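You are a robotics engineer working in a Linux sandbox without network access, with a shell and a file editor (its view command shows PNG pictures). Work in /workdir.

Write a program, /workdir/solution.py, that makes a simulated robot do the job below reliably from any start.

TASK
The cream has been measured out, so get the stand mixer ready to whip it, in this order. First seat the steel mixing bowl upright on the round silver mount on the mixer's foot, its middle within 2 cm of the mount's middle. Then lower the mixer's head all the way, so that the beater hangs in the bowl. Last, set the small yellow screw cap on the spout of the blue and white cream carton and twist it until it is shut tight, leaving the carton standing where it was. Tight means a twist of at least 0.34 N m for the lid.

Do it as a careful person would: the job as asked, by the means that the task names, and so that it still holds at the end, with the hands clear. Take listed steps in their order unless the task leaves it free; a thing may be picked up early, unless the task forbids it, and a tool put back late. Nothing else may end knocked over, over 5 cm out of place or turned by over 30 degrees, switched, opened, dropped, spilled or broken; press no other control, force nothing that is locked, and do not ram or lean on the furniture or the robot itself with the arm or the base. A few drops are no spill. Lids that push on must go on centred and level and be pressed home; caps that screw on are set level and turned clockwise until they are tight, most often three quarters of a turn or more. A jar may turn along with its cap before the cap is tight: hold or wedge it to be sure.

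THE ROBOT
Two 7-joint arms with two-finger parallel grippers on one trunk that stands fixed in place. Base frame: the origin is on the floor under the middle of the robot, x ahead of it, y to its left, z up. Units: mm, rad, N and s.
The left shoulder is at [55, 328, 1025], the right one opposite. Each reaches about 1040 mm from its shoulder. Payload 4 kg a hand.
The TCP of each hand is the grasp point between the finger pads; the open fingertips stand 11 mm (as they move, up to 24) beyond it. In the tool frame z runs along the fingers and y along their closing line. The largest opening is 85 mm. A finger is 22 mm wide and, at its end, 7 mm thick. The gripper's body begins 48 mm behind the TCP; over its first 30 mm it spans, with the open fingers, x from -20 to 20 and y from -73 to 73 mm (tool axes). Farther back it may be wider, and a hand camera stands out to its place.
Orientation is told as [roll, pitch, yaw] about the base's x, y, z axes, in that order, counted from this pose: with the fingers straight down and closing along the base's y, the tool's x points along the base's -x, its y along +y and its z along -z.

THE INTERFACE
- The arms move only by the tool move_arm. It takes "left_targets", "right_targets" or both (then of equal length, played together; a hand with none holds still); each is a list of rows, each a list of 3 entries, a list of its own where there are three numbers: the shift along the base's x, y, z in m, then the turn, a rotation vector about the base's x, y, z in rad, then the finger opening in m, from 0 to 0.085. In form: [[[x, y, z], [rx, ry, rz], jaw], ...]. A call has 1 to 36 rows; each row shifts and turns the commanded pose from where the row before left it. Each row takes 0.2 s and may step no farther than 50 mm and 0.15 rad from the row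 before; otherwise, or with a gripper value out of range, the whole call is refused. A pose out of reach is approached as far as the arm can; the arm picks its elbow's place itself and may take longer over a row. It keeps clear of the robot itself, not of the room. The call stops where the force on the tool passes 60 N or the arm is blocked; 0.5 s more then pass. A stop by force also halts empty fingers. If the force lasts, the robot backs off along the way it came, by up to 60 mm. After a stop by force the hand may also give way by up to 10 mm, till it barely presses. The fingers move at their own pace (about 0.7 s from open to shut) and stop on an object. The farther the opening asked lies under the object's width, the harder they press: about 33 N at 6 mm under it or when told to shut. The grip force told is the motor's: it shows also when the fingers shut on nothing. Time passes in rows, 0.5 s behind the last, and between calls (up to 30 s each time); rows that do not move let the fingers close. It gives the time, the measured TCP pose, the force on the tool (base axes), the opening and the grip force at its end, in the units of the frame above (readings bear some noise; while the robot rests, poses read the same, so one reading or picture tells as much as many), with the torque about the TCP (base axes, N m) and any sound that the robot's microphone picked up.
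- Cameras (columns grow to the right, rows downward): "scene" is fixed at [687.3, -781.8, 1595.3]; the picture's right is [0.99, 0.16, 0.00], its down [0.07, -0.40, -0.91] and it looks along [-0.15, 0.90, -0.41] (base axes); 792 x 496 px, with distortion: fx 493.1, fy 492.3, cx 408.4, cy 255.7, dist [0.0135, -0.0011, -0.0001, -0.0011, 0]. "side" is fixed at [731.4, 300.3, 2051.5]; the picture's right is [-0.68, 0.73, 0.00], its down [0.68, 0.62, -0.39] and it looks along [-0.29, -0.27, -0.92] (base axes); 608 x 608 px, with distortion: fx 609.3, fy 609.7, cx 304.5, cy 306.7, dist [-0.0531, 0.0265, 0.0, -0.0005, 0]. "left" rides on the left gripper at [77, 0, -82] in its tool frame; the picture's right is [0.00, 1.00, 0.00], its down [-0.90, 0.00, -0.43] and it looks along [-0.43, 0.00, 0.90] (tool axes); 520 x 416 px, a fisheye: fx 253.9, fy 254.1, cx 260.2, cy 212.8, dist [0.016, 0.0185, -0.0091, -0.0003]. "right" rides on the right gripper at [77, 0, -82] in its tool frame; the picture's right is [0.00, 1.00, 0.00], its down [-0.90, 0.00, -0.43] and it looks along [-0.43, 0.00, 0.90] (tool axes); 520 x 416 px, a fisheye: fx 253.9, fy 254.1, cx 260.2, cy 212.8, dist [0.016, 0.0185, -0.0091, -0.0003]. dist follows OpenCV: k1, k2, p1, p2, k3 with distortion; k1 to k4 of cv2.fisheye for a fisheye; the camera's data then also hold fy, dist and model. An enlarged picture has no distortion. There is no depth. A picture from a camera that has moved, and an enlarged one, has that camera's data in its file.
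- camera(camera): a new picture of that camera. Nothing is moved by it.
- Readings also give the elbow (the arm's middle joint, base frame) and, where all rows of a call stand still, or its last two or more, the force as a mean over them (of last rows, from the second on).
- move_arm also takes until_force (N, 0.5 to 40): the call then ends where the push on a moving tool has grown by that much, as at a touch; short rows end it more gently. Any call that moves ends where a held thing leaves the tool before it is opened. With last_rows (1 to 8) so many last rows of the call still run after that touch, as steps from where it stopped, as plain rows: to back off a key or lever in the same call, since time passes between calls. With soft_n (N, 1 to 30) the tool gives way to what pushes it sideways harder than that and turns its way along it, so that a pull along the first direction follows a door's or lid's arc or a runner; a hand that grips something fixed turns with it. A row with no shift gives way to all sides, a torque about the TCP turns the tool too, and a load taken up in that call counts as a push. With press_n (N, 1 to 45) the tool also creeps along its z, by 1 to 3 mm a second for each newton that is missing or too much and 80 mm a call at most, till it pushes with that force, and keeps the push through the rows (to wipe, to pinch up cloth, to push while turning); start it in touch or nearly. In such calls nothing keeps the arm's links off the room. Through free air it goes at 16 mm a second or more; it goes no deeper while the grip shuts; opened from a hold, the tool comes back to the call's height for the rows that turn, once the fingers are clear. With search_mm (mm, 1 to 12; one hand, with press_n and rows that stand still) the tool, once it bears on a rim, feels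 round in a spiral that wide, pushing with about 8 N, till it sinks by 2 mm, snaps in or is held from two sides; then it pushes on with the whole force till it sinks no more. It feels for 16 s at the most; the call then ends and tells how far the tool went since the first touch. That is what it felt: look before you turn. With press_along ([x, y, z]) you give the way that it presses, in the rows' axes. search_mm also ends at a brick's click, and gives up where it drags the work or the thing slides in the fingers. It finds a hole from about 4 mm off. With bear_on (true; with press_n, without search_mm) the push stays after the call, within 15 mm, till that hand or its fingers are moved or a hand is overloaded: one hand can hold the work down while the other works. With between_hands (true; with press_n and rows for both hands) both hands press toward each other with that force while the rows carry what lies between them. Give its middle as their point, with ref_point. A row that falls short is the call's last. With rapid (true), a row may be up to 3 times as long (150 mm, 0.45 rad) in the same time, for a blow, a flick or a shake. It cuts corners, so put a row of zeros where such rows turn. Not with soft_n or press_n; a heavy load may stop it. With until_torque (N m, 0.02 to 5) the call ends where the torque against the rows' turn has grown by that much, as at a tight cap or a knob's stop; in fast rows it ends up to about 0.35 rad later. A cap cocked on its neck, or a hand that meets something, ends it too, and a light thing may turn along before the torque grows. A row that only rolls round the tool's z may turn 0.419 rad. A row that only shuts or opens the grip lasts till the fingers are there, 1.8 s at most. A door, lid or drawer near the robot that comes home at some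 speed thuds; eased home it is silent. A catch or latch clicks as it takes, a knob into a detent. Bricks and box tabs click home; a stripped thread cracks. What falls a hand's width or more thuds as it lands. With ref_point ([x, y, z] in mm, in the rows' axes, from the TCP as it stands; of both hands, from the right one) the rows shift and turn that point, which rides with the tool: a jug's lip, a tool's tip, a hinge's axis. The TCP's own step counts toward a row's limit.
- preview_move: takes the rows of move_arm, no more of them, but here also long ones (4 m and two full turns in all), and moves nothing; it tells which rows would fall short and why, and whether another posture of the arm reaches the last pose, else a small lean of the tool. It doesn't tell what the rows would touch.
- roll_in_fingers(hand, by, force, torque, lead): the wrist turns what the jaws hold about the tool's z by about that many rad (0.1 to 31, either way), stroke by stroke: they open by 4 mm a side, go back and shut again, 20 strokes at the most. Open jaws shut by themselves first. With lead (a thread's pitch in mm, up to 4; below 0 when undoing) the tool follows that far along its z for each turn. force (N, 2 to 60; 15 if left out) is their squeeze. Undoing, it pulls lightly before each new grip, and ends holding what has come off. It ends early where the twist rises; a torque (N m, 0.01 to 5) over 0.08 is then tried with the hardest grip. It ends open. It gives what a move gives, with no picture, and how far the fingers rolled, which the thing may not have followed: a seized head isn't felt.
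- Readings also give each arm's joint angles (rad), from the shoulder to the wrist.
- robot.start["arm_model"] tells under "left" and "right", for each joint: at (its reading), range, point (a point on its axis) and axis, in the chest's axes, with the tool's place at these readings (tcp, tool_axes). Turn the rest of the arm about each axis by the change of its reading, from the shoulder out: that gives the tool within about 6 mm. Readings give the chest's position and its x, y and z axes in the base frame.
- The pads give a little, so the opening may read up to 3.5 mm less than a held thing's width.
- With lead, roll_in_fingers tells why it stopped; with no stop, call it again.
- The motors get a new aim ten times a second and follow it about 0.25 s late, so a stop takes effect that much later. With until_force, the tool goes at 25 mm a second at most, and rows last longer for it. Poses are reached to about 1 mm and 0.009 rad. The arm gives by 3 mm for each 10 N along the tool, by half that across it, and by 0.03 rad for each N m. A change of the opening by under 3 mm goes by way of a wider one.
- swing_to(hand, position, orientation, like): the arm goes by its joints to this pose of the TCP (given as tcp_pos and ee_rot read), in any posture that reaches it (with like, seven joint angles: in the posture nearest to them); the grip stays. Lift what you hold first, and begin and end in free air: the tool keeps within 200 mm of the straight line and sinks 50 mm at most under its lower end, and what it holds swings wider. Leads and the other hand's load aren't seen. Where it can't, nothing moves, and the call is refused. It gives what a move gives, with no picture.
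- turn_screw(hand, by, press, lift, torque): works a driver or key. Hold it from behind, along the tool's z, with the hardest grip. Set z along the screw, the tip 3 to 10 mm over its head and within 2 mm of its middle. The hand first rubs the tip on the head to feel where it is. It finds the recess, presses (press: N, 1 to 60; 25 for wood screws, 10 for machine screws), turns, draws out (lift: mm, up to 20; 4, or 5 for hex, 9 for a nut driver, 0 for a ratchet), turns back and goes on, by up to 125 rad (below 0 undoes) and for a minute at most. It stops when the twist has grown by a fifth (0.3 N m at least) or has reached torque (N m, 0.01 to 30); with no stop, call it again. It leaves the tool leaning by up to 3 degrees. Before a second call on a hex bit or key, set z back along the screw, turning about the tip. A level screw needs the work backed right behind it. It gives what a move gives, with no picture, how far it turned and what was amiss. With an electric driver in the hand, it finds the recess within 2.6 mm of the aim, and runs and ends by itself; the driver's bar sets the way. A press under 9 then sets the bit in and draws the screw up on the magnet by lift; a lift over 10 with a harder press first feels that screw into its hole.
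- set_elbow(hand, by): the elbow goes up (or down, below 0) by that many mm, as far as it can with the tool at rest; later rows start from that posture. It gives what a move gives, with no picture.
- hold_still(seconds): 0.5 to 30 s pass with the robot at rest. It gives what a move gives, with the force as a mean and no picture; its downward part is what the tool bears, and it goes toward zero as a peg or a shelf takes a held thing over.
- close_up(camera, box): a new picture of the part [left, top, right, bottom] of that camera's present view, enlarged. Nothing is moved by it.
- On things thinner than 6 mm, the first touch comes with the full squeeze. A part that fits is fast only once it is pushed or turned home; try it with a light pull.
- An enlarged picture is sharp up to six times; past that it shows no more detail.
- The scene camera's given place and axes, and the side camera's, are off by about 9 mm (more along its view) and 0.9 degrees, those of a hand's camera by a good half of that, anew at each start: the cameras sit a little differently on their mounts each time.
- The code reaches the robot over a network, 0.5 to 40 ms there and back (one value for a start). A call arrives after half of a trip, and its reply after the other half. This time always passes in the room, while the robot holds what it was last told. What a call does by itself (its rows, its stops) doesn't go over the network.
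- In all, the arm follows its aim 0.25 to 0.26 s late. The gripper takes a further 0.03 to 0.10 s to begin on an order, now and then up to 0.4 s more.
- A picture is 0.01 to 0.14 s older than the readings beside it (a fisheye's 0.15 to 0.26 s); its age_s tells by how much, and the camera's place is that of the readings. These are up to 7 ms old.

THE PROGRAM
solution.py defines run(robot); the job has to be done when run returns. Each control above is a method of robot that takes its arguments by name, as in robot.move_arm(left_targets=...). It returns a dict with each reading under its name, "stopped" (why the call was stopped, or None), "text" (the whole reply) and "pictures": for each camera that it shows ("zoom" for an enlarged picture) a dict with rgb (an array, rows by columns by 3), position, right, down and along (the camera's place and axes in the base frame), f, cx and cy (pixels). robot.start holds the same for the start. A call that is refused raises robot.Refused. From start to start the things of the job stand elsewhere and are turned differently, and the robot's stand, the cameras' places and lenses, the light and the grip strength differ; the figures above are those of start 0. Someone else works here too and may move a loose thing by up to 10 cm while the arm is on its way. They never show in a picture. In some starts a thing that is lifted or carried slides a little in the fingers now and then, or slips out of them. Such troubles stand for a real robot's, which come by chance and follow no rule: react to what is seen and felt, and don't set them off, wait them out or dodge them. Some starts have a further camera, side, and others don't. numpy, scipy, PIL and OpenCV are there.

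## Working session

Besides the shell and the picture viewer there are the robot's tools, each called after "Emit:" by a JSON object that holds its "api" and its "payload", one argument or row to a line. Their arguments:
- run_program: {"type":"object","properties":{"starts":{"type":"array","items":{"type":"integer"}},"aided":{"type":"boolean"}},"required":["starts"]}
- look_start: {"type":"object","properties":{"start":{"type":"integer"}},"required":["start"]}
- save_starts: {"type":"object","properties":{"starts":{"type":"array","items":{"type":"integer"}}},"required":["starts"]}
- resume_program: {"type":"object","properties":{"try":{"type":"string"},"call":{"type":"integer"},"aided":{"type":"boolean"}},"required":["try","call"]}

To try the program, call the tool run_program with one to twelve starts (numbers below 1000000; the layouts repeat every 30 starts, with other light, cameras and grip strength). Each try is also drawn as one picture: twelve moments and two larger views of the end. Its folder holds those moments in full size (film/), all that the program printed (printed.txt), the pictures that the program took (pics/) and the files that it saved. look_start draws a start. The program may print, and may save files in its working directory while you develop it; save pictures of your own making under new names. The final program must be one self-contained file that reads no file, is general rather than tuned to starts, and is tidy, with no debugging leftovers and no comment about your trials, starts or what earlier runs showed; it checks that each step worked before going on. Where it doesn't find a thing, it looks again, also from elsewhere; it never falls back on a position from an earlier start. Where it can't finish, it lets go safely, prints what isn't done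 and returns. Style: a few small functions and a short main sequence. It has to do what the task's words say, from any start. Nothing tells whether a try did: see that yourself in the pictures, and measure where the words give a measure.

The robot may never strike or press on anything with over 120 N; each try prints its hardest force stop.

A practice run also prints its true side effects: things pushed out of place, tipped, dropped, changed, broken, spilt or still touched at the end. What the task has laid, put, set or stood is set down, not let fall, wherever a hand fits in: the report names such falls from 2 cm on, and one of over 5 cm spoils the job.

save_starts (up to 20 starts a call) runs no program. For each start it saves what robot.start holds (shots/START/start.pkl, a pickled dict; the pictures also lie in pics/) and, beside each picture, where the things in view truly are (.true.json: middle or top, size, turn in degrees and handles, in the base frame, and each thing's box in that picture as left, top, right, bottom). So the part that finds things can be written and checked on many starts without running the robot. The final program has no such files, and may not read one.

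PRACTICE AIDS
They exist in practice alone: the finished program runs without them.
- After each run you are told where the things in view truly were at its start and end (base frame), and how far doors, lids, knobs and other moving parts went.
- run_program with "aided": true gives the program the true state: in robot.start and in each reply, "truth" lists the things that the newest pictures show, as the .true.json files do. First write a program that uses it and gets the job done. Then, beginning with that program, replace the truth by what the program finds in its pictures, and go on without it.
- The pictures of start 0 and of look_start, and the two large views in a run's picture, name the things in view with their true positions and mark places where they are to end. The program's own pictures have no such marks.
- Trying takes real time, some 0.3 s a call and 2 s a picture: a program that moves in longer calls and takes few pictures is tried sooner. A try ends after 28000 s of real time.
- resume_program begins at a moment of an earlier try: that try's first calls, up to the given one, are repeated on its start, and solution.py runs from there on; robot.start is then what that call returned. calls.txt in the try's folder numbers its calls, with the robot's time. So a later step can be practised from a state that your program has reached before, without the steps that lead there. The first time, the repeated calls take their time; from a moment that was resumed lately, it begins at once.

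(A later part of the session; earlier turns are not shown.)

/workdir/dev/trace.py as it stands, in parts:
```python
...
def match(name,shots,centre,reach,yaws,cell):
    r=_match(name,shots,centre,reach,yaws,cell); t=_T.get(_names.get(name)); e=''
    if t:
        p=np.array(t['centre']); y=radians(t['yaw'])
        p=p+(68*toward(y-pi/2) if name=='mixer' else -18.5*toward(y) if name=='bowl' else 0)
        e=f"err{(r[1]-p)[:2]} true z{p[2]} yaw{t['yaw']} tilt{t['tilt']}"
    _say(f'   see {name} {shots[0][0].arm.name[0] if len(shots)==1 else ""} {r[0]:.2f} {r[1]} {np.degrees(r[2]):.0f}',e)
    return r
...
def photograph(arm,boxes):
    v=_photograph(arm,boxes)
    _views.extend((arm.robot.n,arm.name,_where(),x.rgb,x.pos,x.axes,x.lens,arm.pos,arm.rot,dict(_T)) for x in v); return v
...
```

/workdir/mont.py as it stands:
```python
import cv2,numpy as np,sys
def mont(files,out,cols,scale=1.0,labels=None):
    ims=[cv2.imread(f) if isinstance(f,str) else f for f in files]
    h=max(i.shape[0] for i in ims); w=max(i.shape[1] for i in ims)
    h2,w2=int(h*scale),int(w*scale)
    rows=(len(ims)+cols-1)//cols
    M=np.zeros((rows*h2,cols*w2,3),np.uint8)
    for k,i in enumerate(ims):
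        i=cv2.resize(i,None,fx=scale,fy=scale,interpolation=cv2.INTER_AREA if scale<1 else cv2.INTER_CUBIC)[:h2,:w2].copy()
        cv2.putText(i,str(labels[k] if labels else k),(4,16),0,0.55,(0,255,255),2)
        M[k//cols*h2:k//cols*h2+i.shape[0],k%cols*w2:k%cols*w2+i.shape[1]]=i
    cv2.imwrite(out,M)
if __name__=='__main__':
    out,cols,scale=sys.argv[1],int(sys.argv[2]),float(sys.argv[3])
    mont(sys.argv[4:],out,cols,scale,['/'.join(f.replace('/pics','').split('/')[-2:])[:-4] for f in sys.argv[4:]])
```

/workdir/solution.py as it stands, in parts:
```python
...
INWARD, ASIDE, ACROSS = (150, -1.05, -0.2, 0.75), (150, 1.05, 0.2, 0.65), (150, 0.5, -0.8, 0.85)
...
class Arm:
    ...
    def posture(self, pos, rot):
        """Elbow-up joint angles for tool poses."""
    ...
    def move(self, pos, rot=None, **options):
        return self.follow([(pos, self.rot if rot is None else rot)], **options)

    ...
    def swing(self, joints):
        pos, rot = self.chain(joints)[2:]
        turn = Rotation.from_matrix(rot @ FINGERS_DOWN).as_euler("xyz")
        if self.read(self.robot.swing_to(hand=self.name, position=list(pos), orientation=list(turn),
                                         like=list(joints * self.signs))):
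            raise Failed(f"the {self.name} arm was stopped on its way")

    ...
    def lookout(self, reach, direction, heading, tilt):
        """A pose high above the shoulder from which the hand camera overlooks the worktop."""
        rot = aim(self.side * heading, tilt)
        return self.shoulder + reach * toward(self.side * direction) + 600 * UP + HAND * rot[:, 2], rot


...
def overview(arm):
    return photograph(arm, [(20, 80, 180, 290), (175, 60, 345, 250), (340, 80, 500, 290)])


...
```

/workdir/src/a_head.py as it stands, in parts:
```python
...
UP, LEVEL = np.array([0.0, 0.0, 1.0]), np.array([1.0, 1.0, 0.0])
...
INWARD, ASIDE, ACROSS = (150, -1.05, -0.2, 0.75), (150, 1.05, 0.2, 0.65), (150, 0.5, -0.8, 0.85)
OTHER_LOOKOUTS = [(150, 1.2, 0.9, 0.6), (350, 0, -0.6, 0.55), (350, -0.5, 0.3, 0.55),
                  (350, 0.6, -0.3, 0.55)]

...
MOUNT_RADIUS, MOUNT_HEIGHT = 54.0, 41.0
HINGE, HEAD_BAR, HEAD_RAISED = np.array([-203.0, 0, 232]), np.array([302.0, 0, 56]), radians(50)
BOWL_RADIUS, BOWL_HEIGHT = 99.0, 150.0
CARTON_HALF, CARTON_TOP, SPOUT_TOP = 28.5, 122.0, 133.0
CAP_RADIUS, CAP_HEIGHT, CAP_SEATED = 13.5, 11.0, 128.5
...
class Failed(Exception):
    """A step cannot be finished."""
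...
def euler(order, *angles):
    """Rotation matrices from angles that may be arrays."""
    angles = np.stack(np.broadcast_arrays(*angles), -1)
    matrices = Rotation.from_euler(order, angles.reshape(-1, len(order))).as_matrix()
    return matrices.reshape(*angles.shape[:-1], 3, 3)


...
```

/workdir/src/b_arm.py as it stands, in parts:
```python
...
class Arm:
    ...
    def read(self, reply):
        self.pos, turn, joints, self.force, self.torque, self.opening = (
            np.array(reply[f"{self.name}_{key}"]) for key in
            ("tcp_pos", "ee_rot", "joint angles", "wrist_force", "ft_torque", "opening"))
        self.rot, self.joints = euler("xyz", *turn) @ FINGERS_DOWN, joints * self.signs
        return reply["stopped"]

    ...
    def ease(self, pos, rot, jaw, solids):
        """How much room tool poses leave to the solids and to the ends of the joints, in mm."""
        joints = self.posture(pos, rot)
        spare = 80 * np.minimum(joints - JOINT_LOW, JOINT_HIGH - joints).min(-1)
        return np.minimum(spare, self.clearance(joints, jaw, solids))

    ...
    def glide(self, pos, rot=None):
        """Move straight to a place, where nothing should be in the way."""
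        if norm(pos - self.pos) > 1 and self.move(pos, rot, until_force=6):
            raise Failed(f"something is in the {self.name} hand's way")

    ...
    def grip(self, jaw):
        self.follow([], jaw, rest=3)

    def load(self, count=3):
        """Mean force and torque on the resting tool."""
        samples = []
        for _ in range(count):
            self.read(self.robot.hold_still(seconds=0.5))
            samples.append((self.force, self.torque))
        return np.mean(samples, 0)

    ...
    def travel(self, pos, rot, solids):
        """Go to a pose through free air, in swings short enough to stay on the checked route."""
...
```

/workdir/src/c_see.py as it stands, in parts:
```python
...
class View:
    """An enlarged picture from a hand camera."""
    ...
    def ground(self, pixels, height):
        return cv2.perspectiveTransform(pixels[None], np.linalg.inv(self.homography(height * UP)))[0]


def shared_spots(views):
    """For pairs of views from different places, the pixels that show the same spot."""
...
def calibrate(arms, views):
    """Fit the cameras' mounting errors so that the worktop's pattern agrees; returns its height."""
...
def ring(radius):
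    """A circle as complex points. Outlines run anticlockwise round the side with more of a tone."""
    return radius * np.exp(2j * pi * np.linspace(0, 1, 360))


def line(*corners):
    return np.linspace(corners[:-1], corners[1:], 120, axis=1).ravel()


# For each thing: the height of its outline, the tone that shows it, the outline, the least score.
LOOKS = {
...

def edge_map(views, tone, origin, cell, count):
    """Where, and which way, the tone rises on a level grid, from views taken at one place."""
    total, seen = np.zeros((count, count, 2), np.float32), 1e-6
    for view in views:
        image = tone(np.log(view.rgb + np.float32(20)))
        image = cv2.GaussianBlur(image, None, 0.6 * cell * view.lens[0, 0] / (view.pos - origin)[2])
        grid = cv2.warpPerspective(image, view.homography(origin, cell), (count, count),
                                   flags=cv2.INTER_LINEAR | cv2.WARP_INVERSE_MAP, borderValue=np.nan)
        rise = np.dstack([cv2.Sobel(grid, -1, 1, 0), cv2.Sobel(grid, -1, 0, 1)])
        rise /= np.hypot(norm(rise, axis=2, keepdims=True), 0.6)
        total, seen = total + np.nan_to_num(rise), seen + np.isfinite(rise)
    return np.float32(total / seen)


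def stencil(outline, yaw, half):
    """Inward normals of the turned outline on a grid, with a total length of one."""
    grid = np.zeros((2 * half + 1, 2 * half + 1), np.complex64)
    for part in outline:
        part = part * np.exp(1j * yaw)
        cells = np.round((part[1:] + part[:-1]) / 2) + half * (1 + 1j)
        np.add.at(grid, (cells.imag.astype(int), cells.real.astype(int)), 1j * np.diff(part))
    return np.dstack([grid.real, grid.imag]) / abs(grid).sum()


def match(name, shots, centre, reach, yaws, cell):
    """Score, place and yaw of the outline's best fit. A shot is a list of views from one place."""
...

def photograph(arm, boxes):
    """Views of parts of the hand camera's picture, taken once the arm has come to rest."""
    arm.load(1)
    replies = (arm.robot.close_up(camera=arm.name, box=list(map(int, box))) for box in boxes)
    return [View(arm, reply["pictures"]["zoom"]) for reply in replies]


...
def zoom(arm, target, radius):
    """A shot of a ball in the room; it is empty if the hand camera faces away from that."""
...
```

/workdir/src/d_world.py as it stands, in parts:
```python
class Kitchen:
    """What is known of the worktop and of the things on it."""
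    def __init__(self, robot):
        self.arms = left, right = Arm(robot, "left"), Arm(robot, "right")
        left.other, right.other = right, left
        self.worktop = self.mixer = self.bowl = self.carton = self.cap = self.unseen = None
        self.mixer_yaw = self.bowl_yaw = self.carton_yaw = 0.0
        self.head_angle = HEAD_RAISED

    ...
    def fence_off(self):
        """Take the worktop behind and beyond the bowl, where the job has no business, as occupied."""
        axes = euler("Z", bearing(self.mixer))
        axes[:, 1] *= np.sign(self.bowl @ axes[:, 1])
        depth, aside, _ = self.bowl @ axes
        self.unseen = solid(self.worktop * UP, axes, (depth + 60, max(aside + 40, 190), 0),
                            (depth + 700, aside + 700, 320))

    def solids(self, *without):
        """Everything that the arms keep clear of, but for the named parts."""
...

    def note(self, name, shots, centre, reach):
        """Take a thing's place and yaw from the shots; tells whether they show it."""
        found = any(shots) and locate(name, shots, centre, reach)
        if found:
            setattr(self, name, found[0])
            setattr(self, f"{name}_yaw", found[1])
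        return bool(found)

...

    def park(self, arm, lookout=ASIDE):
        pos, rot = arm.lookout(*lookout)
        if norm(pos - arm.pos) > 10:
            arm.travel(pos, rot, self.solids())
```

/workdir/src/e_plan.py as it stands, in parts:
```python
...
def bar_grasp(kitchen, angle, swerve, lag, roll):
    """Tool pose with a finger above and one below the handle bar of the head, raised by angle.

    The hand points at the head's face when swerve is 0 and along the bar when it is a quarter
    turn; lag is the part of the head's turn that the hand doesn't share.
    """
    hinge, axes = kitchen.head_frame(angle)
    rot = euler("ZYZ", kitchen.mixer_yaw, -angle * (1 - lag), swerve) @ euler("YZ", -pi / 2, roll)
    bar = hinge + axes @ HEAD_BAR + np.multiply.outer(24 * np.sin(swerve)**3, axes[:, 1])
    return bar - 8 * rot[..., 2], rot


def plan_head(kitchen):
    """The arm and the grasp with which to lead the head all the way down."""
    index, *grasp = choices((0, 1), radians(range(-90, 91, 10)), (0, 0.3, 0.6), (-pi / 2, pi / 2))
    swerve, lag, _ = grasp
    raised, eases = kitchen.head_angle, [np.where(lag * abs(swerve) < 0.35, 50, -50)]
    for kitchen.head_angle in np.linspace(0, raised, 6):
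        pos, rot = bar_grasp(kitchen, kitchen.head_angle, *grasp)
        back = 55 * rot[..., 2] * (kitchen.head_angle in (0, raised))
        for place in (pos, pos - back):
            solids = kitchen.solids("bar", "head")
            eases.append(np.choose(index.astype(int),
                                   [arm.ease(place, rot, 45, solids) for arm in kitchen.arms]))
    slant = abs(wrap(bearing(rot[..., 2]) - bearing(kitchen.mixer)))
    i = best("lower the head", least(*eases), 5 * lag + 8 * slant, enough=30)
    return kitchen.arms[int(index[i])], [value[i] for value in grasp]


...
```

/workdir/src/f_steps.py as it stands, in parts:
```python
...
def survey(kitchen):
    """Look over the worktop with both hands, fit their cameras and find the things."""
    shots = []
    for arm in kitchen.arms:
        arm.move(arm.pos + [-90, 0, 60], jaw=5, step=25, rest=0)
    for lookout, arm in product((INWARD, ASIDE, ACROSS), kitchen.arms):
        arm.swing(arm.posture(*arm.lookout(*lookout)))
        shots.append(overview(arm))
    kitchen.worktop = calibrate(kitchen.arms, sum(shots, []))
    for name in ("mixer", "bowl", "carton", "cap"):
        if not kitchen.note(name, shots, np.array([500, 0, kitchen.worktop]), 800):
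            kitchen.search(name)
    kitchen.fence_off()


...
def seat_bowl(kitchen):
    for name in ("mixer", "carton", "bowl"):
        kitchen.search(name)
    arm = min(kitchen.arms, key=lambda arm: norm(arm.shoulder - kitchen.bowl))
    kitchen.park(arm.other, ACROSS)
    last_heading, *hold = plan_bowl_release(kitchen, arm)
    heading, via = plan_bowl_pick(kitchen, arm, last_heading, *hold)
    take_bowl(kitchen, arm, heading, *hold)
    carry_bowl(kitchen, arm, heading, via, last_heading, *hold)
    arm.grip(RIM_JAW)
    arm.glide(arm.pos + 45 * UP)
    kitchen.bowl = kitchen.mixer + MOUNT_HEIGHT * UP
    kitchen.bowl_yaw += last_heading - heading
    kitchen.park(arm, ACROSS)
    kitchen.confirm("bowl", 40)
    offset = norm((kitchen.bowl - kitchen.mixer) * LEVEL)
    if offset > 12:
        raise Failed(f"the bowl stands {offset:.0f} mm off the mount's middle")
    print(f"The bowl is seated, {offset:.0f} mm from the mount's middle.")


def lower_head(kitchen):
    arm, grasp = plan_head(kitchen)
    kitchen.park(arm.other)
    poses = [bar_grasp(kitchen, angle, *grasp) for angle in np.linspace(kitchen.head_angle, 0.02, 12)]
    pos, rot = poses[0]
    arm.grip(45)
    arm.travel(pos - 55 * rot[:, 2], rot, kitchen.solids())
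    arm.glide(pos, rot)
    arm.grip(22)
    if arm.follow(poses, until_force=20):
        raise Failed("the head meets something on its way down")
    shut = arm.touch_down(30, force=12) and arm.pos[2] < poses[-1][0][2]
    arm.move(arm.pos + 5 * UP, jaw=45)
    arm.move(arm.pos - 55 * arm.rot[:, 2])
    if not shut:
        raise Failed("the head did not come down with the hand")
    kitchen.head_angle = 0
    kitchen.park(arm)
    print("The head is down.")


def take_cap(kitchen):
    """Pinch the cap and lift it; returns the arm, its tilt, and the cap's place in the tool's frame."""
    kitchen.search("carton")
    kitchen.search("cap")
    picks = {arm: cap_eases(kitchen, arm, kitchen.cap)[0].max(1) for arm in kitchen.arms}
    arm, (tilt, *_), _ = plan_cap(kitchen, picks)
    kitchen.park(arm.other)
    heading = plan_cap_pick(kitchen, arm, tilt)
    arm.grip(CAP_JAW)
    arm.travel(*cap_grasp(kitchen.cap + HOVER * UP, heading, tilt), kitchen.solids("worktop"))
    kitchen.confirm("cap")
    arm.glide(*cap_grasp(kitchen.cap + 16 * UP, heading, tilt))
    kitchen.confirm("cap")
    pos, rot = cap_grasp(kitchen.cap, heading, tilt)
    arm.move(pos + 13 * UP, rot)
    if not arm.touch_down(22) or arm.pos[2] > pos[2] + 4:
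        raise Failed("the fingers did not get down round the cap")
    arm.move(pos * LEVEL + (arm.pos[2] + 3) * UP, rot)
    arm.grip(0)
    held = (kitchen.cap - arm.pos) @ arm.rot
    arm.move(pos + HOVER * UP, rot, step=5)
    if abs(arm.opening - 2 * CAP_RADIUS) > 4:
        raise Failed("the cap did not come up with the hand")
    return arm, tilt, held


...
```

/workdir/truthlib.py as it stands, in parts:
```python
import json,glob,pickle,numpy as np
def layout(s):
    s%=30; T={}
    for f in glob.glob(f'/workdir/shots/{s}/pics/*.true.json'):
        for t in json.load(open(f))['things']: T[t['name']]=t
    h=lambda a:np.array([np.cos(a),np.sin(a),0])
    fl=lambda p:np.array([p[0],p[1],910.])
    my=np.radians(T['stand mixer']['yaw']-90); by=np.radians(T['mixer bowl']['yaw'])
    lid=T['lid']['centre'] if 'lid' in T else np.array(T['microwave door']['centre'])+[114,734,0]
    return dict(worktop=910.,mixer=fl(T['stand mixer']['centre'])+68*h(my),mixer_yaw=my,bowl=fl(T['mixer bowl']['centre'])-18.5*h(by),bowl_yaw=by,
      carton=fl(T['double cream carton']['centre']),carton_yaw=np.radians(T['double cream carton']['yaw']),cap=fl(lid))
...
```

```bash
cd /workdir && cat > tv.py <<'EOF'
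import sys,time,glob
from truthlib import *
exec(''.join(open(f).read() for f in sorted(glob.glob('/workdir/src/[a-e]_*.py'))))
np.set_printoptions(precision=1,suppress=True,linewidth=220)
from mont import mont
def data(d):
    k=Kitchen(Fake); A=dict(zip(('left','right'),k.arms)); V=[]
    for n,a,w,rgb,pos,axes,lens,tp,tr,T in pickle.load(open(d+'/views.pkl','rb')):
        v=View.__new__(View); v.__dict__.update(call=n,arm=A[a],where=w,rgb=rgb,pos=pos,axes=axes,lens=lens,tcp=tp,rot=tr,T=T,n=len(V)//6); V.append(v)
    return k,V,layout(int(d.split('start')[1]))
EOF
cat > t2.py <<'EOF'
from tv import *
for d in sys.argv[1:]:
    k,V,L=data(d); print(d); V=V[:18]
    z=calibrate(k.arms,V)
    pairs=[]
    for a,b,p,q in shared_spots(V):
        e=a.ground(p,z)-b.ground(q,z); ok=norm(e,axis=1)<10
        if ok.sum()>15: pairs.append((a,b,p[ok][:60],q[ok][:60])); print(V.index(a),V.index(b),ok.sum(),np.median(e[ok],0),end=' | ')
    print()
    for v in V: v.l0=v.lens.copy(); v.a0=v.axes.copy()
    for mode in ('none','f','fc','pose'):
        def res(x):
            k.arms[0].camera_error,k.arms[1].camera_error=x[1:7],x[7:13]
            for v in V:
                i=v.arm.side<0; v.lens=v.l0.copy(); v.axes=v.a0
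                if mode[0]=='f': v.lens[0,0]*=1+x[13+i]/1000; v.lens[1,1]*=1+x[13+i]/1000
                if mode=='fc': v.lens[:2,2]+=x[15+2*i:17+2*i]*v.l0[0,0]/254
                if mode=='pose': j=13+3*(2*v.n+i); v.axes=v.a0@euler('xyz',*x[j:j+3]/1000)
            return np.r_[np.concatenate([a.ground(p,x[0])-b.ground(q,x[0]) for a,b,p,q in pairs]).ravel(),x[1:13]/4,x[13:]/(1 if mode=='pose' else 4)]
        n={'none':0,'f':2,'fc':6,'pose':18}[mode]
        r=least_squares(res,np.r_[z,np.zeros(12+n)],loss='cauchy',f_scale=.5)
        print('  ',mode,round(1.48*np.median(abs(r.fun)),2),r.x)
EOF
python t2.py runs/011_start0
```

```text
runs/011_start0
0 3 296 [ 0.2 -0.3] | 0 6 245 [-0.2 -0.1] | 0 7 235 [0.1 0.2] | 0 8 69 [ 0.1 -0. ] | 0 9 51 [0.2 0.2] | 0 12 79 [-0.1 -0. ] | 0 15 46 [ 0.2 -0.7] | 0 16 30 [ 0.1 -0.3] | 1 3 94 [ 0. -0.] | 1 4 220 [0.1 0.1] | 1 7 131 [-0.   0.2] | 1 8 333 [-0. -0.] | 1 9 163 [-0.1 -0. ] | 1 12 107 [-0.2 -0. ] | 1 13 290 [-0.  -0.2] | 1 16 216 [-0.  -0.1] | 2 4 41 [0.2 0.2] | 2 5 158 [ 0. -0.] | 2 8 76 [ 0.2 -0.1] | 2 10 66 [-0.1  0.1] | 2 11 17 [-0.1  0. ] | 2 13 104 [ 0.2 -0.1] | 2 14 104 [ 0.1 -0.2] | 2 16 16 [0.1 0.1] | 2 17 19 [0.2 0.3] | 3 6 101 [-0.4  0.4] | 3 7 120 [-0.1  0.4] | 3 8 126 [-0.1  0.1] | 3 9 183 [-0.1 -0. ] | 3 12 28 [-0.2 -0.2] | 3 13 33 [-0.  -0.2] | 3 15 122 [-0.1 -0.5] | 3 16 191 [ 0.  -0.2] | 4 8 127 [-0.1 -0.2] | 4 9 136 [-0.2 -0.1] | 4 12 19 [-0.1 -0.4] | 4 13 195 [-0.1 -0.2] | 4 16 258 [-0.1 -0.1] | 4 17 78 [-0.3 -0.1] | 5 10 223 [-0.   0.1] | 5 11 80 [-0.2  0.1] | 5 14 45 [-0.  -0.1] | 5 17 30 [-0.2  0.1] | 6 15 20 [ 0.1 -1.7] | 7 9 37 [ 0.1 -0.3] | 7 12 40 [-0.1 -0.1] | 7 15 23 [ 0.  -0.7] | 7 16 35 [ 0.  -0.5] | 8 9 180 [-0.  0.] | 8 12 190 [-0.1  0. ] | 8 13 254 [-0.  -0.1] | 8 15 18 [-0.1 -0.5] | 8 16 176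 [ 0.  -0.1] | 9 12 80 [-0.3 -0.7] | 9 13 86 [ 0.1 -0.1] | 9 15 22 [-0.  -0.2] | 9 16 279 [ 0.1 -0.1] | 9 17 23 [-0.4 -0.6] | 10 14 20 [ 0.  -0.2] | 12 16 24 [ 0.2 -0.2] | 13 16 163 [0.1 0.1] | 
   none 0.28 [912.7   2.4  -1.7 -14.7  -2.9  -2.2   0.1   1.7  -2.6  -0.2   4.7   1.4  -3.7]
   f 0.26 [913.3   2.3  -1.9 -15.1  -2.9  -2.2   0.1   1.3  -1.2  -6.    5.9   1.5  -3.7  -0.2   8.6]
   fc 0.23 [912.    1.9  -1.4 -13.6  -3.   -2.2  -0.    1.3  -2.7  -5.4   6.6   1.7  -3.8  -0.7   9.1  -0.2   0.1   0.   -1.1]
   pose 0.2 [911.5   3.1  -1.7 -12.8  -2.5  -2.3  -0.    1.7  -2.    1.7   5.6   1.8  -3.8   0.1  -0.    0.1  -0.   -0.    0.   -0.2   0.8  -0.2   0.4  -0.9   0.2   0.   -0.8   0.1  -1.2   0.6  -0.3]
```

```bash
cd /workdir && cat > dev/e6.py <<'EOF'
def run(robot):
    k=Kitchen(robot)
    for a in k.arms: photograph(a,[(40,150,260,330),(260,150,480,330)])
    for a in k.arms: a.move(a.pos+[-90,0,60],step=25,rest=0,jaw=5)
    for look,roll in ((INWARD,0),((150,-1.05,.5,.75),.6),(ASIDE,0),(ACROSS,0),((150,.5,-.8,.85),-.7)):
        for a in k.arms:
            pos,rot=a.lookout(*look); a.swing(a.posture(pos,rot@euler('Z',roll*a.side))); overview(a)
EOF
cat src/[a-e]_*.py dev/e6.py dev/trace.py > solution.py
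```

```text
(no output)
```

Emit:
{"api": "run_program", "payload": {
  "starts": [0,12,88,3],
  "aided": true
}}

```text
start 0: the program ran to its end; ended at 55 s after 58 calls; force stops 0; side effects: none; picture: runs/012_start0/film.png
truly, at the start (base frame, mm): mixer bowl middle [515.0, -223.0, 985.0], turned 90.0 degrees; stand mixer middle [688.0, 20.0, 1022.0], turned -90.0 degrees; stand mixer head middle [784.0, 20.0, 1272.0], turned to 50.0 degrees (shut 0.0, open 50.0); double cream carton middle [599.0, 285.0, 976.0], turned 67.0 degrees; microwave door middle [606.0, -494.0, 1061.0], turned to 0.0 degrees (shut 0.0, open 100.0); stand mixer beater middle [614.0, 20.0, 1234.0], turned to 0.0 degrees (shut 0.0, open 180.0); lid middle [720.0, 240.0, 915.0], turned 90.0 degrees
truly, at the end (base frame, mm): mixer bowl middle [515.0, -223.0, 985.0], turned 90.0 degrees; stand mixer middle [688.0, 20.0, 1022.0], turned -90.0 degrees; stand mixer head middle [784.0, 20.0, 1272.0], turned to 50.0 degrees (shut 0.0, open 50.0); double cream carton middle [599.0, 285.0, 976.0], turned 67.0 degrees; stand mixer beater middle [614.0, 20.0, 1234.0], turned to 0.0 degrees (shut 0.0, open 180.0)
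truly, parts that move: stand mixer head turns from 0 (shut) to 50 (open) degrees: 50 at the start, 50 to 50 on the way, 50 at the end; microwave door turns from 0 (shut) to 100 (open) degrees: 0 at the start, 0 to 0 on the way, 0 at the end; stand mixer beater turns from 0 (shut) to 180 (open) degrees: 0 at the start, 0 to 0 on the way, 0 at the end

start 12: the program ran to its end; ended at 55 s after 58 calls; force stops 0; side effects: none; picture: runs/012_start12/film.png
truly, at the start (base frame, mm): mixer bowl middle [615.0, -273.0, 985.0], turned 90.0 degrees; stand mixer middle [788.0, -30.0, 1022.0], turned -90.0 degrees; stand mixer head middle [884.0, -30.0, 1272.0], turned to 50.0 degrees (shut 0.0, open 50.0); double cream carton middle [683.0, 263.0, 976.0], turned -63.0 degrees; microwave door middle [706.0, -544.0, 1061.0], turned to 0.0 degrees (shut 0.0, open 100.0)
truly, at the end (base frame, mm): mixer bowl middle [615.0, -273.0, 985.0], turned 90.0 degrees; stand mixer middle [788.0, -30.0, 1022.0], turned -90.0 degrees; stand mixer head middle [884.0, -30.0, 1272.0], turned to 50.0 degrees (shut 0.0, open 50.0); double cream carton middle [683.0, 263.0, 976.0], turned -63.0 degrees
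truly, parts that move: stand mixer head turns from 0 (shut) to 50 (open) degrees: 50 at the start, 50 to 50 on the way, 50 at the end; microwave door turns from 0 (shut) to 100 (open) degrees: 0 at the start, 0 to 0 on the way, 0 at the end; stand mixer beater turns from 0 (shut) to 180 (open) degrees: 0 at the start, 0 to 0 on the way, 0 at the end

start 88: the program ran to its end; ended at 55 s after 58 calls; force stops 0; side effects: none; picture: runs/012_start88/film.png
truly, at the start (base frame, mm): mixer bowl middle [465.0, -223.0, 985.0], turned 90.0 degrees; stand mixer middle [710.0, -33.0, 1022.0], turned 0.0 degrees; stand mixer head middle [710.0, 63.0, 1272.0], turned to 49.9 degrees (shut 0.0, open 50.0); double cream carton middle [463.0, 266.0, 976.0], turned -130.0 degrees; microwave door middle [556.0, -494.0, 1061.0], turned to 0.0 degrees (shut 0.0, open 100.0); lid middle [670.0, 240.0, 915.0], turned 90.0 degrees; stand mixer beater middle [710.0, -107.0, 1234.0], turned to 0.0 degrees (shut 0.0, open 180.0); microwave turntable middle [737.0, -502.0, 958.0], turned to 0.0 degrees (shut 0.0, open 90.0); microwave time dial middle [531.0, -738.0, 1067.0], turned to -0.0 degrees (shut 0.0, open 330.0); microwave stop button middle [540.0, -716.0, 959.0], slid to -0.0 (shut 0.0, open 2.0)
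truly, at the end (base frame, mm): mixer bowl middle [465.0, -223.0, 985.0], turned 90.0 degrees; stand mixer middle [710.0, -33.0, 1022.0], turned 0.0 degrees; stand mixer head middle [710.0, 63.0, 1272.0], turned to 49.9 degrees (shut 0.0, open 50.0); double cream carton middle [463.0, 266.0, 976.0], turned -130.0 degrees; stand mixer beater middle [710.0, -107.0, 1234.0], turned to 0.0 degrees (shut 0.0, open 180.0)
truly, parts that move: stand mixer head turns from 0 (shut) to 50 (open) degrees: 49.9 at the start, 49.9 to 49.9 on the way, 49.9 at the end; microwave door turns from 0 (shut) to 100 (open) degrees: 0 at the start, 0 to 0 on the way, 0 at the end; stand mixer beater turns from 0 (shut) to 180 (open) degrees: 0 at the start, 0 to 0 on the way, 0 at the end; microwave turntable turns from 0 (shut) to 90 (open) degrees: 0 at the start, 0 to 0 on the way, 0 at the end; microwave time dial turns from 0 (shut) to 330 (open) degrees: -0 at the start, -0 to -0 on the way, -0 at the end; microwave stop button slides from 0 (shut) to 2 (open) mm: -0 at the start, -0 to -0 on the way, -0 at the end

start 3: the program ran to its end; ended at 55 s after 58 calls; force stops 0; side effects: none; picture: runs/012_start3/film.png
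truly, at the start (base frame, mm): mixer bowl middle [503.0, -244.0, 985.0], turned 90.0 degrees; stand mixer middle [688.0, 20.0, 1022.0], turned -90.0 degrees; stand mixer head middle [784.0, 20.0, 1272.0], turned to 50.0 degrees (shut 0.0, open 50.0); double cream carton middle [461.0, 214.0, 976.0], turned -91.0 degrees; microwave door middle [606.0, -494.0, 1061.0], turned to 0.0 degrees (shut 0.0, open 100.0); stand mixer beater middle [614.0, 20.0, 1234.0], turned to 0.0 degrees (shut 0.0, open 180.0); lid middle [720.0, 240.0, 915.0], turned 90.0 degrees
truly, at the end (base frame, mm): mixer bowl middle [503.0, -244.0, 985.0], turned 90.0 degrees; stand mixer middle [688.0, 20.0, 1022.0], turned -90.0 degrees; stand mixer head middle [784.0, 20.0, 1272.0], turned to 50.0 degrees (shut 0.0, open 50.0); double cream carton middle [461.0, 214.0, 976.0], turned -91.0 degrees; stand mixer beater middle [614.0, 20.0, 1234.0], turned to 0.0 degrees (shut 0.0, open 180.0)
truly, parts that move: stand mixer head turns from 0 (shut) to 50 (open) degrees: 50 at the start, 50 to 50 on the way, 50 at the end; microwave door turns from 0 (shut) to 100 (open) degrees: 0 at the start, 0 to 0 on the way, 0 at the end; stand mixer beater turns from 0 (shut) to 180 (open) degrees: 0 at the start, 0 to 0 on the way, 0 at the end
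```

```bash
cd /workdir && cat > t6.py <<'EOF'
import tv
from tv import *
ss=shared_spots
for d in sorted(glob.glob('runs/012*')):
    k,V,L=data(d); print(d)
    for i,v in enumerate(V): v.n=(i+2)//6
    P=list(ss(V)); print('start-pose matches',[sum(len(p[2]) for p in P if p[0] is v) for v in V[:4]])
    for sub in ((1,3,4),(0,1,3,4),(1,2,3,5),(0,1,3,5),(0,2,3,5),(0,1,2,3,4,5)):
        tv.shared_spots=lambda _:[p for p in P if p[0].n in sub and p[1].n in sub]
        for a in k.arms: a.camera_error=np.zeros(6)
        z=calibrate(k.arms,None); o=[]
        for a in k.arms:
            sh=[[v for v in V if v.n==1 and v.arm is a]]
            for nm in ('cap','mixer'):
                c=L[nm]*LEVEL+z*UP; o.append((match(nm,sh,c,8,[0],.5)[1]-c)[:2])
        print(str(sub).ljust(19),round(z,1),k.arms[0].camera_error,k.arms[1].camera_error,*o)
EOF
python t6.py
```

```text
runs/012_start0
start-pose matches [1182, 1165, 990, 559]
(1, 3, 4)           911.0 [  2.5  -0.8 -12.   -2.8  -2.7  -0.6] [ 1.4 -3.   2.4  4.3  1.2 -4.3] [-6.  1.] [-4.   2.5] [-6.5 -2.5] [-4.5  1.5]
(0, 1, 3, 4)        911.0 [  3.   -1.5 -12.   -3.2  -2.6  -0.2] [ 1.3 -1.7  2.6  4.8  1.4 -3.8] [-6.  0.] [-4.  2.] [-6.5 -3. ] [-5.  1.]
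(1, 2, 3, 5)        910.2 [  3.   -1.4 -11.6  -2.8  -2.6  -0.3] [ 1.7 -2.2  2.9  5.1  1.5 -4.1] [-5.  0.] [-3.5  1.5] [-5.5 -2.5] [-4.  1.]
(0, 1, 3, 5)        910.2 [  3.   -1.8 -11.4  -3.4  -2.6  -0.2] [ 1.3 -1.2  3.4  5.4  1.5 -3.9] [-5.5  0. ] [-4.   1.5] [-6.  -2.5] [-4.5  1. ]
(0, 2, 3, 5)        910.8 [  3.1  -1.5 -11.6  -3.1  -2.6  -0.2] [ 1.2 -0.9  2.9  5.5  1.3 -4. ] [-6.  0.] [-4.   1.5] [-6.5 -2.5] [-5.   1.5]
(0, 1, 2, 3, 4, 5)  910.8 [  3.1  -1.6 -11.7  -3.3  -2.6  -0.2] [ 1.2 -1.6  3.   4.9  1.3 -4. ] [-6.  0.] [-4.  2.] [-7.  -2.5] [-5.  1.]
runs/012_start12
start-pose matches [277, 544, 661, 313]
(1, 3, 4)           913.3 [-1.1  3.7 -6.3  1.9  1.4  0.2] [ 5.7 -2.3 -1.7  0.3  2.1 -2.1] [-4.  1.] [-0.5  1.5] [-3.5 -3. ] [-0.5  1. ]
(0, 1, 3, 4)        910.4 [-0.2  5.5 -3.1  2.1  1.3  0.1] [ 5.5 -1.4  1.6 -0.   2.1 -2. ] [-5.   0.5] [-1.5  1.5] [-4.5 -3. ] [-1.5  1. ]
(1, 2, 3, 5)        910.8 [ 0.2  6.6 -2.5  2.   1.5  0.5] [ 5.2  0.8  1.5  0.   2.3 -1.6] [-7.  0.] [-4.  1.] [-7. -4.] [-4.   0.5]
(0, 1, 3, 5)        911.2 [ 0.3  5.7 -3.3  2.1  1.3  0.4] [ 5.6 -1.6  1.  -0.4  2.1 -1.8] [-5.5  0. ] [-2.5  1. ] [-5.5 -3.5] [-2.   0.5]
(0, 2, 3, 5)        910.6 [ 0.   5.5 -2.8  2.   1.4  0.5] [ 5.6 -2.   1.4 -0.6  2.2 -1.9] [-5.5  0. ] [-2.  1.] [-5.  -3.5] [-1.5  0.5]
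(0, 1, 2, 3, 4, 5)  910.7 [-0.   5.2 -3.   2.   1.4  0.4] [ 5.6 -1.4  1.4 -0.1  2.2 -1.8] [-5.  0.] [-2.  1.] [-4.5 -3.5] [-1.5  0.5]
runs/012_start3
start-pose matches [727, 856, 925, 432]
(1, 3, 4)           910.7 [-2.7 -2.7 -5.3 -1.  -2.   0. ] [-2.1  0.4  1.6  4.3  0.6  0.2] [-3.   0.5] [-2.  1.] [-3.5 -4. ] [-2.   0.5]
(0, 1, 3, 4)        909.5 [-1.9 -1.9 -3.9 -0.9 -2.   0.1] [-1.6  0.3  3.1  3.8  0.5  0.3] [-3.5 -0.5] [-2.5  0.5] [-4.  -4.5] [-2.  0.]
(1, 2, 3, 5)        909.4 [-2.3 -2.2 -3.7 -1.  -2.  -0. ] [-2.1  1.   2.9  4.3  0.6  0.2] [-3.  0.] [-2.  1.] [-4. -4.] [-2.   0.5]
(0, 1, 3, 5)        909.4 [-1.8 -2.  -3.6 -0.9 -2.   0.1] [-1.5  0.2  3.2  3.7  0.5  0.3] [-3.5 -0.5] [-2.5  0.5] [-4.  -4.5] [-2.  0.]
(0, 2, 3, 5)        909.6 [-1.8 -2.  -3.7 -0.9 -2.   0.1] [-1.5  0.3  3.1  3.8  0.4  0.1] [-3.5 -0.5] [-2.5  0.5] [-4.  -4.5] [-2.   0.5]
(0, 1, 2, 3, 4, 5)  909.6 [-1.9 -2.  -3.8 -0.9 -2.   0. ] [-1.6  0.4  3.   3.9  0.5  0.1] [-3.5 -0.5] [-2.5  0.5] [-4.  -4.5] [-2.   0.5]
runs/012_start88
start-pose matches [1167, 1256, 1085, 464]
(1, 3, 4)           911.8 [ 0.3 -1.7  7.5  3.2 -3.4 -3.2] [ 0.5 -2.3 -3.6 -4.7  0.9 -0.1] [-2.  1.] [0.5 0.5] [-2. -2.] [ 0.5 -0.5]
(0, 1, 3, 4)        910.4 [ 1.  -0.9  9.   3.3 -3.6 -3.2] [ 0.8 -1.9 -1.9 -5.   0.8 -0.1] [-2.5  0.5] [0. 0.] [-2.5 -2.5] [ 0.  -0.5]
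(1, 2, 3, 5)        911.1 [ 1.1 -0.2  8.8  3.  -3.5 -3.3] [ 0.1 -0.4 -2.4 -4.5  0.9 -0.3] [-4.  0.] [-1.5  0.5] [-4.  -2.5] [-1.5 -0.5]
(0, 1, 3, 5)        910.7 [ 1.  -1.   8.8  3.1 -3.5 -3.3] [ 0.8 -1.7 -2.2 -4.8  0.8 -0.3] [-3.   0.5] [0. 0.] [-2.5 -2.5] [ 0.  -0.5]
(0, 2, 3, 5)        910.7 [ 1.3 -1.   8.7  3.1 -3.7 -3.4] [ 1.  -1.4 -2.3 -4.4  0.7 -0.3] [-3.   0.5] [0. 0.] [-2.5 -2.5] [ 0.  -0.5]
(0, 1, 2, 3, 4, 5)  910.7 [ 1.1 -0.9  8.7  3.3 -3.7 -3.4] [ 0.8 -1.6 -2.2 -4.7  0.7 -0.3] [-2.5  0.5] [0. 0.] [-2.5 -2.5] [ 0.  -0.5]
```

```bash
cd /workdir && ls runs/011_start0/film; cat > dev/e7.py <<'EOF'
def run(robot):
    r=robot.hold_still(seconds=.5)
    robot.close_up(camera='right',box=[160,150,360,350])
    robot.close_up(camera='scene',box=[420,120,540,220])
    for i in range(2):
        r=robot.move_arm(right_targets=[[[-.0087,0,-.005],[0,0,0],.022]]+[[[0,0,0],[0,0,0],.022]]*2); print(r['right_tcp_pos'],r['right_wrist_force'])
        robot.close_up(camera='right',box=[160,150,360,350])
        robot.close_up(camera='scene',box=[420,120,540,220])
EOF
cp dev/e7.py solution.py
```

```text
00_0s.png
01_18s.png
02_25s.png
03_38s.png
04_62s.png
05_75s.png
06_81s.png
07_100s.png
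08_111s.png
09_125s.png
10_133s.png
11_159s.png
```

Emit:
{"api": "resume_program", "payload": {
  "try": "011_start0",
  "call": 72
}}

```text
start 0: the program ran to its end; ended at 143 s after 9 calls; force stops 0; side effects: mixer head is still touched; picture: runs/013_start0/film.png
truly, at the start (base frame, mm): mixer bowl middle [515.0, -223.0, 985.0], turned 90.0 degrees; stand mixer middle [688.0, 20.0, 1022.0], turned -90.0 degrees; stand mixer head middle [784.0, 20.0, 1272.0], turned to 50.0 degrees (shut 0.0, open 50.0); double cream carton middle [599.0, 285.0, 976.0], turned 67.0 degrees; microwave door middle [606.0, -494.0, 1061.0], turned to 0.0 degrees (shut 0.0, open 100.0); stand mixer beater middle [614.0, 20.0, 1234.0], turned to 0.0 degrees (shut 0.0, open 180.0); lid middle [720.0, 240.0, 915.0], turned 90.0 degrees
truly, at the end (base frame, mm): mixer bowl middle [611.0, 34.0, 1026.0], turned 120.0 degrees; stand mixer middle [688.0, 20.0, 1022.0], turned -90.0 degrees; stand mixer head middle [782.0, 20.0, 1271.0], turned to 49.2 degrees (shut 0.0, open 50.0); double cream carton middle [599.0, 285.0, 976.0], turned 67.0 degrees; stand mixer beater middle [613.0, 20.0, 1231.0], turned to 0.0 degrees (shut 0.0, open 180.0); stand mixer speed dial middle [833.0, -53.0, 1216.0], turned to 0.0 degrees (shut 0.0, open 120.0)
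truly, parts that move: stand mixer head turns from 0 (shut) to 50 (open) degrees: 50 at the start, 49.2 to 50 on the way, 49.2 at the end; microwave door turns from 0 (shut) to 100 (open) degrees: 0 at the start, 0 to 0 on the way, 0 at the end; stand mixer beater turns from 0 (shut) to 180 (open) degrees: 0 at the start, 0 to 0 on the way, 0 at the end; microwave turntable turns from 0 (shut) to 90 (open) degrees: 0 at the start, 0 to 0 on the way, 0 at the end; microwave time dial turns from 0 (shut) to 330 (open) degrees: -0 at the start, -0 to -0 on the way, -0 at the end; microwave stop button slides from 0 (shut) to 2 (open) mm: -0 at the start, -0 to -0 on the way, -0 at the end; stand mixer speed dial turns from 0 (shut) to 120 (open) degrees: 0 at the start, 0 to 0 on the way, 0 at the end; microwave start button slides from 0 (shut) to 2 (open) mm: -0 at the start, -0 to -0 on the way, -0 at the end
[651.2, 21.4, 1410.0] [-0.7, -0.7, 0.0]
[642.6, 19.9, 1407.9] [2.0, 0.5, 1.9]
```

```bash
cd /workdir && F=($(ls runs/013_start0/pics/*zoom.png | tail -6)); python mont.py my/a.png 3 0.55 ${F[1]} ${F[3]} ${F[5]} ${F[0]} ${F[2]} ${F[4]}
```

```text
(no output)
```

View /workdir/my/a.png

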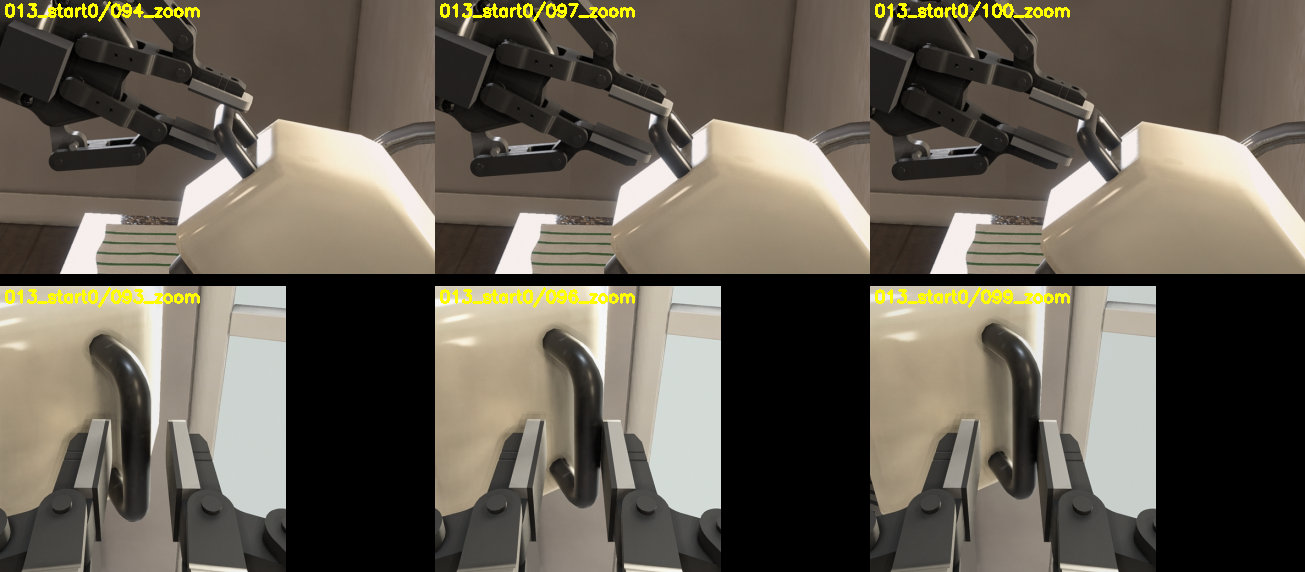

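```bash
cd /workdir && python - <<'EOF'
s=open('src/c_see.py').read()
a=s.index("# For each thing: the height"); b=s.index("def edge_map"); c=s.index("def stencil"); d=s.index("def photograph")
s=s[:a]+'''# A thing is known by outlines, each with its height and the tone that shows it.
OUTLINES = {
    "bowl": [(BOWL_HEIGHT, brightness, ring(BOWL_RADIUS + 1.5))],
    "handle": [(136, brightness, line(104 - 7j, 138 - 7j, 138 + 7j, 104 + 7j))],
    "mixer": [(MOUNT_HEIGHT, brightness, ring(MOUNT_RADIUS))],
    "foot": [(25, smoothness, line(-230 - 120j, 105 - 120j, 105 + 120j, -230 + 120j))],
    "carton": [(CARTON_TOP, blueness, CARTON_HALF * line(1 + 1j, -1 + 1j, -1 - 1j, 1 - 1j, 1 + 1j)),
               (CARTON_TOP + 1, blueness, ring(16.5)[::-1])],
    "cap": [(CAP_HEIGHT, yellowness, ring(CAP_RADIUS)), (1, yellowness, ring(CAP_RADIUS))]}
LEAST_SCORE = {"bowl": 0.42, "mixer": 0.6, "carton": 0.38, "cap": 0.4}


'''+s[b:c]+'''def stencil(outline, half):
    """Inward normals of an outline on a grid, with a total length of one."""
    grid = np.zeros((2 * half + 1, 2 * half + 1), np.complex64)
    cells = np.round((outline[1:] + outline[:-1]) / 2) + half * (1 + 1j)
    np.add.at(grid, (cells.imag.astype(int), cells.real.astype(int)), 1j * np.diff(outline))
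    return np.dstack([grid.real, grid.imag]) / abs(grid).sum()


def match(name, shots, centre, reach, yaws, cell):
    """Score, place and yaw of a thing's best fit, as high as centre and within reach of it."""
    cells, scores = int(reach / cell), 0
    for height, tone, outline in OUTLINES[name]:
        half = int(abs(outline).max() / cell) + 2
        origin = centre + height * UP - (cells + half) * cell * LEVEL
        stencils = [stencil(outline * np.exp(1j * yaw) / cell, half) for yaw in yaws]
        maps = [edge_map(views, tone, origin, cell, 2 * (cells + half) + 1) for views in shots]
        scores += np.array([[cv2.matchTemplate(m, s, cv2.TM_CCORR) for s in stencils] for m in maps])
    turn, row, column = np.unravel_index((scores.clip(0)**2).sum(0).argmax(), scores.shape[1:])
    place = centre + cell * np.array([column - cells, row - cells, 0])
    return scores[:, turn, row, column].max() / len(OUTLINES[name]), place, yaws[turn]


'''+s[d:]
s=s.replace('''"""Views of parts of the hand camera's picture, taken once the arm has come to rest."""''','''"""A shot: views of parts of the hand camera's picture, taken once the arm has come to rest."""''')
open('src/c_see.py','w').write(s)

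s=open('src/d_world.py').read()
s=s[:s.index("    def note")]+'''    def note(self, name, shots, centres, reach):
        """Take a thing's place from the shots; tells whether they show it."""
        turns = radians(range(-40, 50, 10)) if name == "carton" else np.zeros(1)
        score, place, yaw = max((match(name, shots, centre, reach, turns, 2) for centre in centres),
                                key=lambda found: found[0])
        if score < LEAST_SCORE[name]:
            return False
        if name in ("carton", "cap"):
            _, place, self.yaws[name] = match(name, shots, place, 5, yaw + turns / 6, 0.4)
        elif reach > 100:
            part, cell = ("handle", 2) if name == "bowl" else ("foot", 4)
            self.yaws[name] = match(part, shots, place, 4, radians(range(-180, 180)), cell)[2]
        setattr(self, name, place)
        return True

    def glance(self, name, reach=12):
        """Measure a thing afresh with the hands where they are; tells whether it is still there."""
        place, (height, _, outline) = getattr(self, name), OUTLINES[name][0]
        target, size = place + height * UP, 1.4 * abs(outline).max() + reach
        return any(self.note(name, [zoom(arm, target, size)], [place], reach)
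                   for arm in sorted(self.arms, key=lambda arm: norm(arm.pos - target)))

    def confirm(self, name, reach=12):
        if not self.glance(name, reach):
            raise Failed(f"the {name} is not where it was expected")

    def search(self, names, shots=()):
        """Look for things all over the worktop, from one lookout after the other."""
        shots, lookouts = list(shots), list(product(LOOKOUTS, self.arms))[len(shots):]
        while names:
            if len(shots) >= 4:
                middle = np.array([500, 0, self.worktop])
                levels = {"bowl": [middle, middle + MOUNT_HEIGHT * UP]}
                names = [n for n in names if not self.note(n, shots, levels.get(n, [middle]), 800)]
            if names and not lookouts:
                raise Failed(f"the {names[0]} is nowhere to be seen")
            if names:
                lookout, arm = lookouts.pop(0)
                known = lookout[0] < 200 or "mixer" not in names
                if known and arm.ease(*arm.lookout(*lookout), arm.jaw, self.solids()) > 15:
                    self.park(arm, lookout)
                    shots.append(overview(arm))

    def find(self, *names):
        self.search([name for name in names if not self.glance(name)])

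'''+s[s.index("    def park"):]
s=s.replace("        self.mixer_yaw = self.bowl_yaw = self.carton_yaw = 0.0\n        self.head_angle = HEAD_RAISED","        self.yaws, self.head_angle = {}, HEAD_RAISED")
open('src/d_world.py','w').write(s)

s=open('src/a_head.py').read()
s=s.replace('''OTHER_LOOKOUTS = [(150, 1.2, 0.9, 0.6), (350, 0, -0.6, 0.55), (350, -0.5, 0.3, 0.55),
                  (350, 0.6, -0.3, 0.55)]''','''LOOKOUTS = [INWARD, ASIDE, ACROSS, (150, 1.2, 0.9, 0.6), (350, 0, -0.6, 0.55),
            (350, -0.5, 0.3, 0.55), (350, 0.6, -0.3, 0.55)]''')
open('src/a_head.py','w').write(s)

s=open('src/f_steps.py').read()
a=s.index("    shots = []\n"); b=s.index("    kitchen.fence_off()")
s=s[:a]+'''    views, shots = [], []
    for arm in kitchen.arms:
        views += photograph(arm, [(40, 150, 260, 330), (260, 150, 480, 330)])
        arm.move(arm.pos + [-90, 0, 60], jaw=5, step=25, rest=0)
    for lookout, arm in product(LOOKOUTS[:3], kitchen.arms):
        arm.swing(arm.posture(*arm.lookout(*lookout)))
        shots.append(overview(arm))
    kitchen.worktop = calibrate(kitchen.arms, sum(shots, views))
    kitchen.search(["mixer", "bowl", "carton", "cap"], shots)
'''+s[b:]
s=s.replace('''    for name in ("mixer", "carton", "bowl"):
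        kitchen.search(name)
''','''    kitchen.find("mixer", "bowl", "carton")
''').replace('''    kitchen.search("carton")
    kitchen.search("cap")
''','''    kitchen.find("carton", "cap")
''')
s=s.replace('''    arm.grip(45)
    arm.travel(pos - 55 * rot[:, 2], rot, kitchen.solids())
    arm.glide(pos, rot)
    arm.grip(22)
''','''    arm.grip(BAR_JAW)
    arm.travel(pos - 55 * rot[:, 2], rot, kitchen.solids())
    arm.glide(pos - 6 * rot[:, 2], rot)
    arm.grip(14)
''').replace("arm.move(arm.pos + 5 * UP, jaw=45)","arm.move(arm.pos + 3 * UP, jaw=BAR_JAW)")
open('src/f_steps.py','w').write(s)
s=open('src/e_plan.py').read()
s=s.replace("return bar - 8 * rot","return bar - 4 * rot").replace("arm.ease(place, rot, 45, solids)","arm.ease(place, rot, BAR_JAW, solids)")
s=s.replace("the head\n\ndef bar_grasp","the head\n\nBAR_JAW = 38\n\n\ndef bar_grasp")
open('src/e_plan.py','w').write(s)
import re,glob
for f in glob.glob('src/*.py'):
    s=open(f).read(); s=re.sub(r'(self|kitchen)\.(mixer|bowl|carton)_yaw',r'\1.yaws["\2"]',s); open(f,'w').write(s)
EOF
sed -i 's/shots\[0\]\[0\].arm.name\[0\] if len(shots)==1 else/shots[0][0].arm.name[0] if len(shots)==1 and shots[0] else/' dev/trace.py; ./build.sh
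```

```text
(no output)
```

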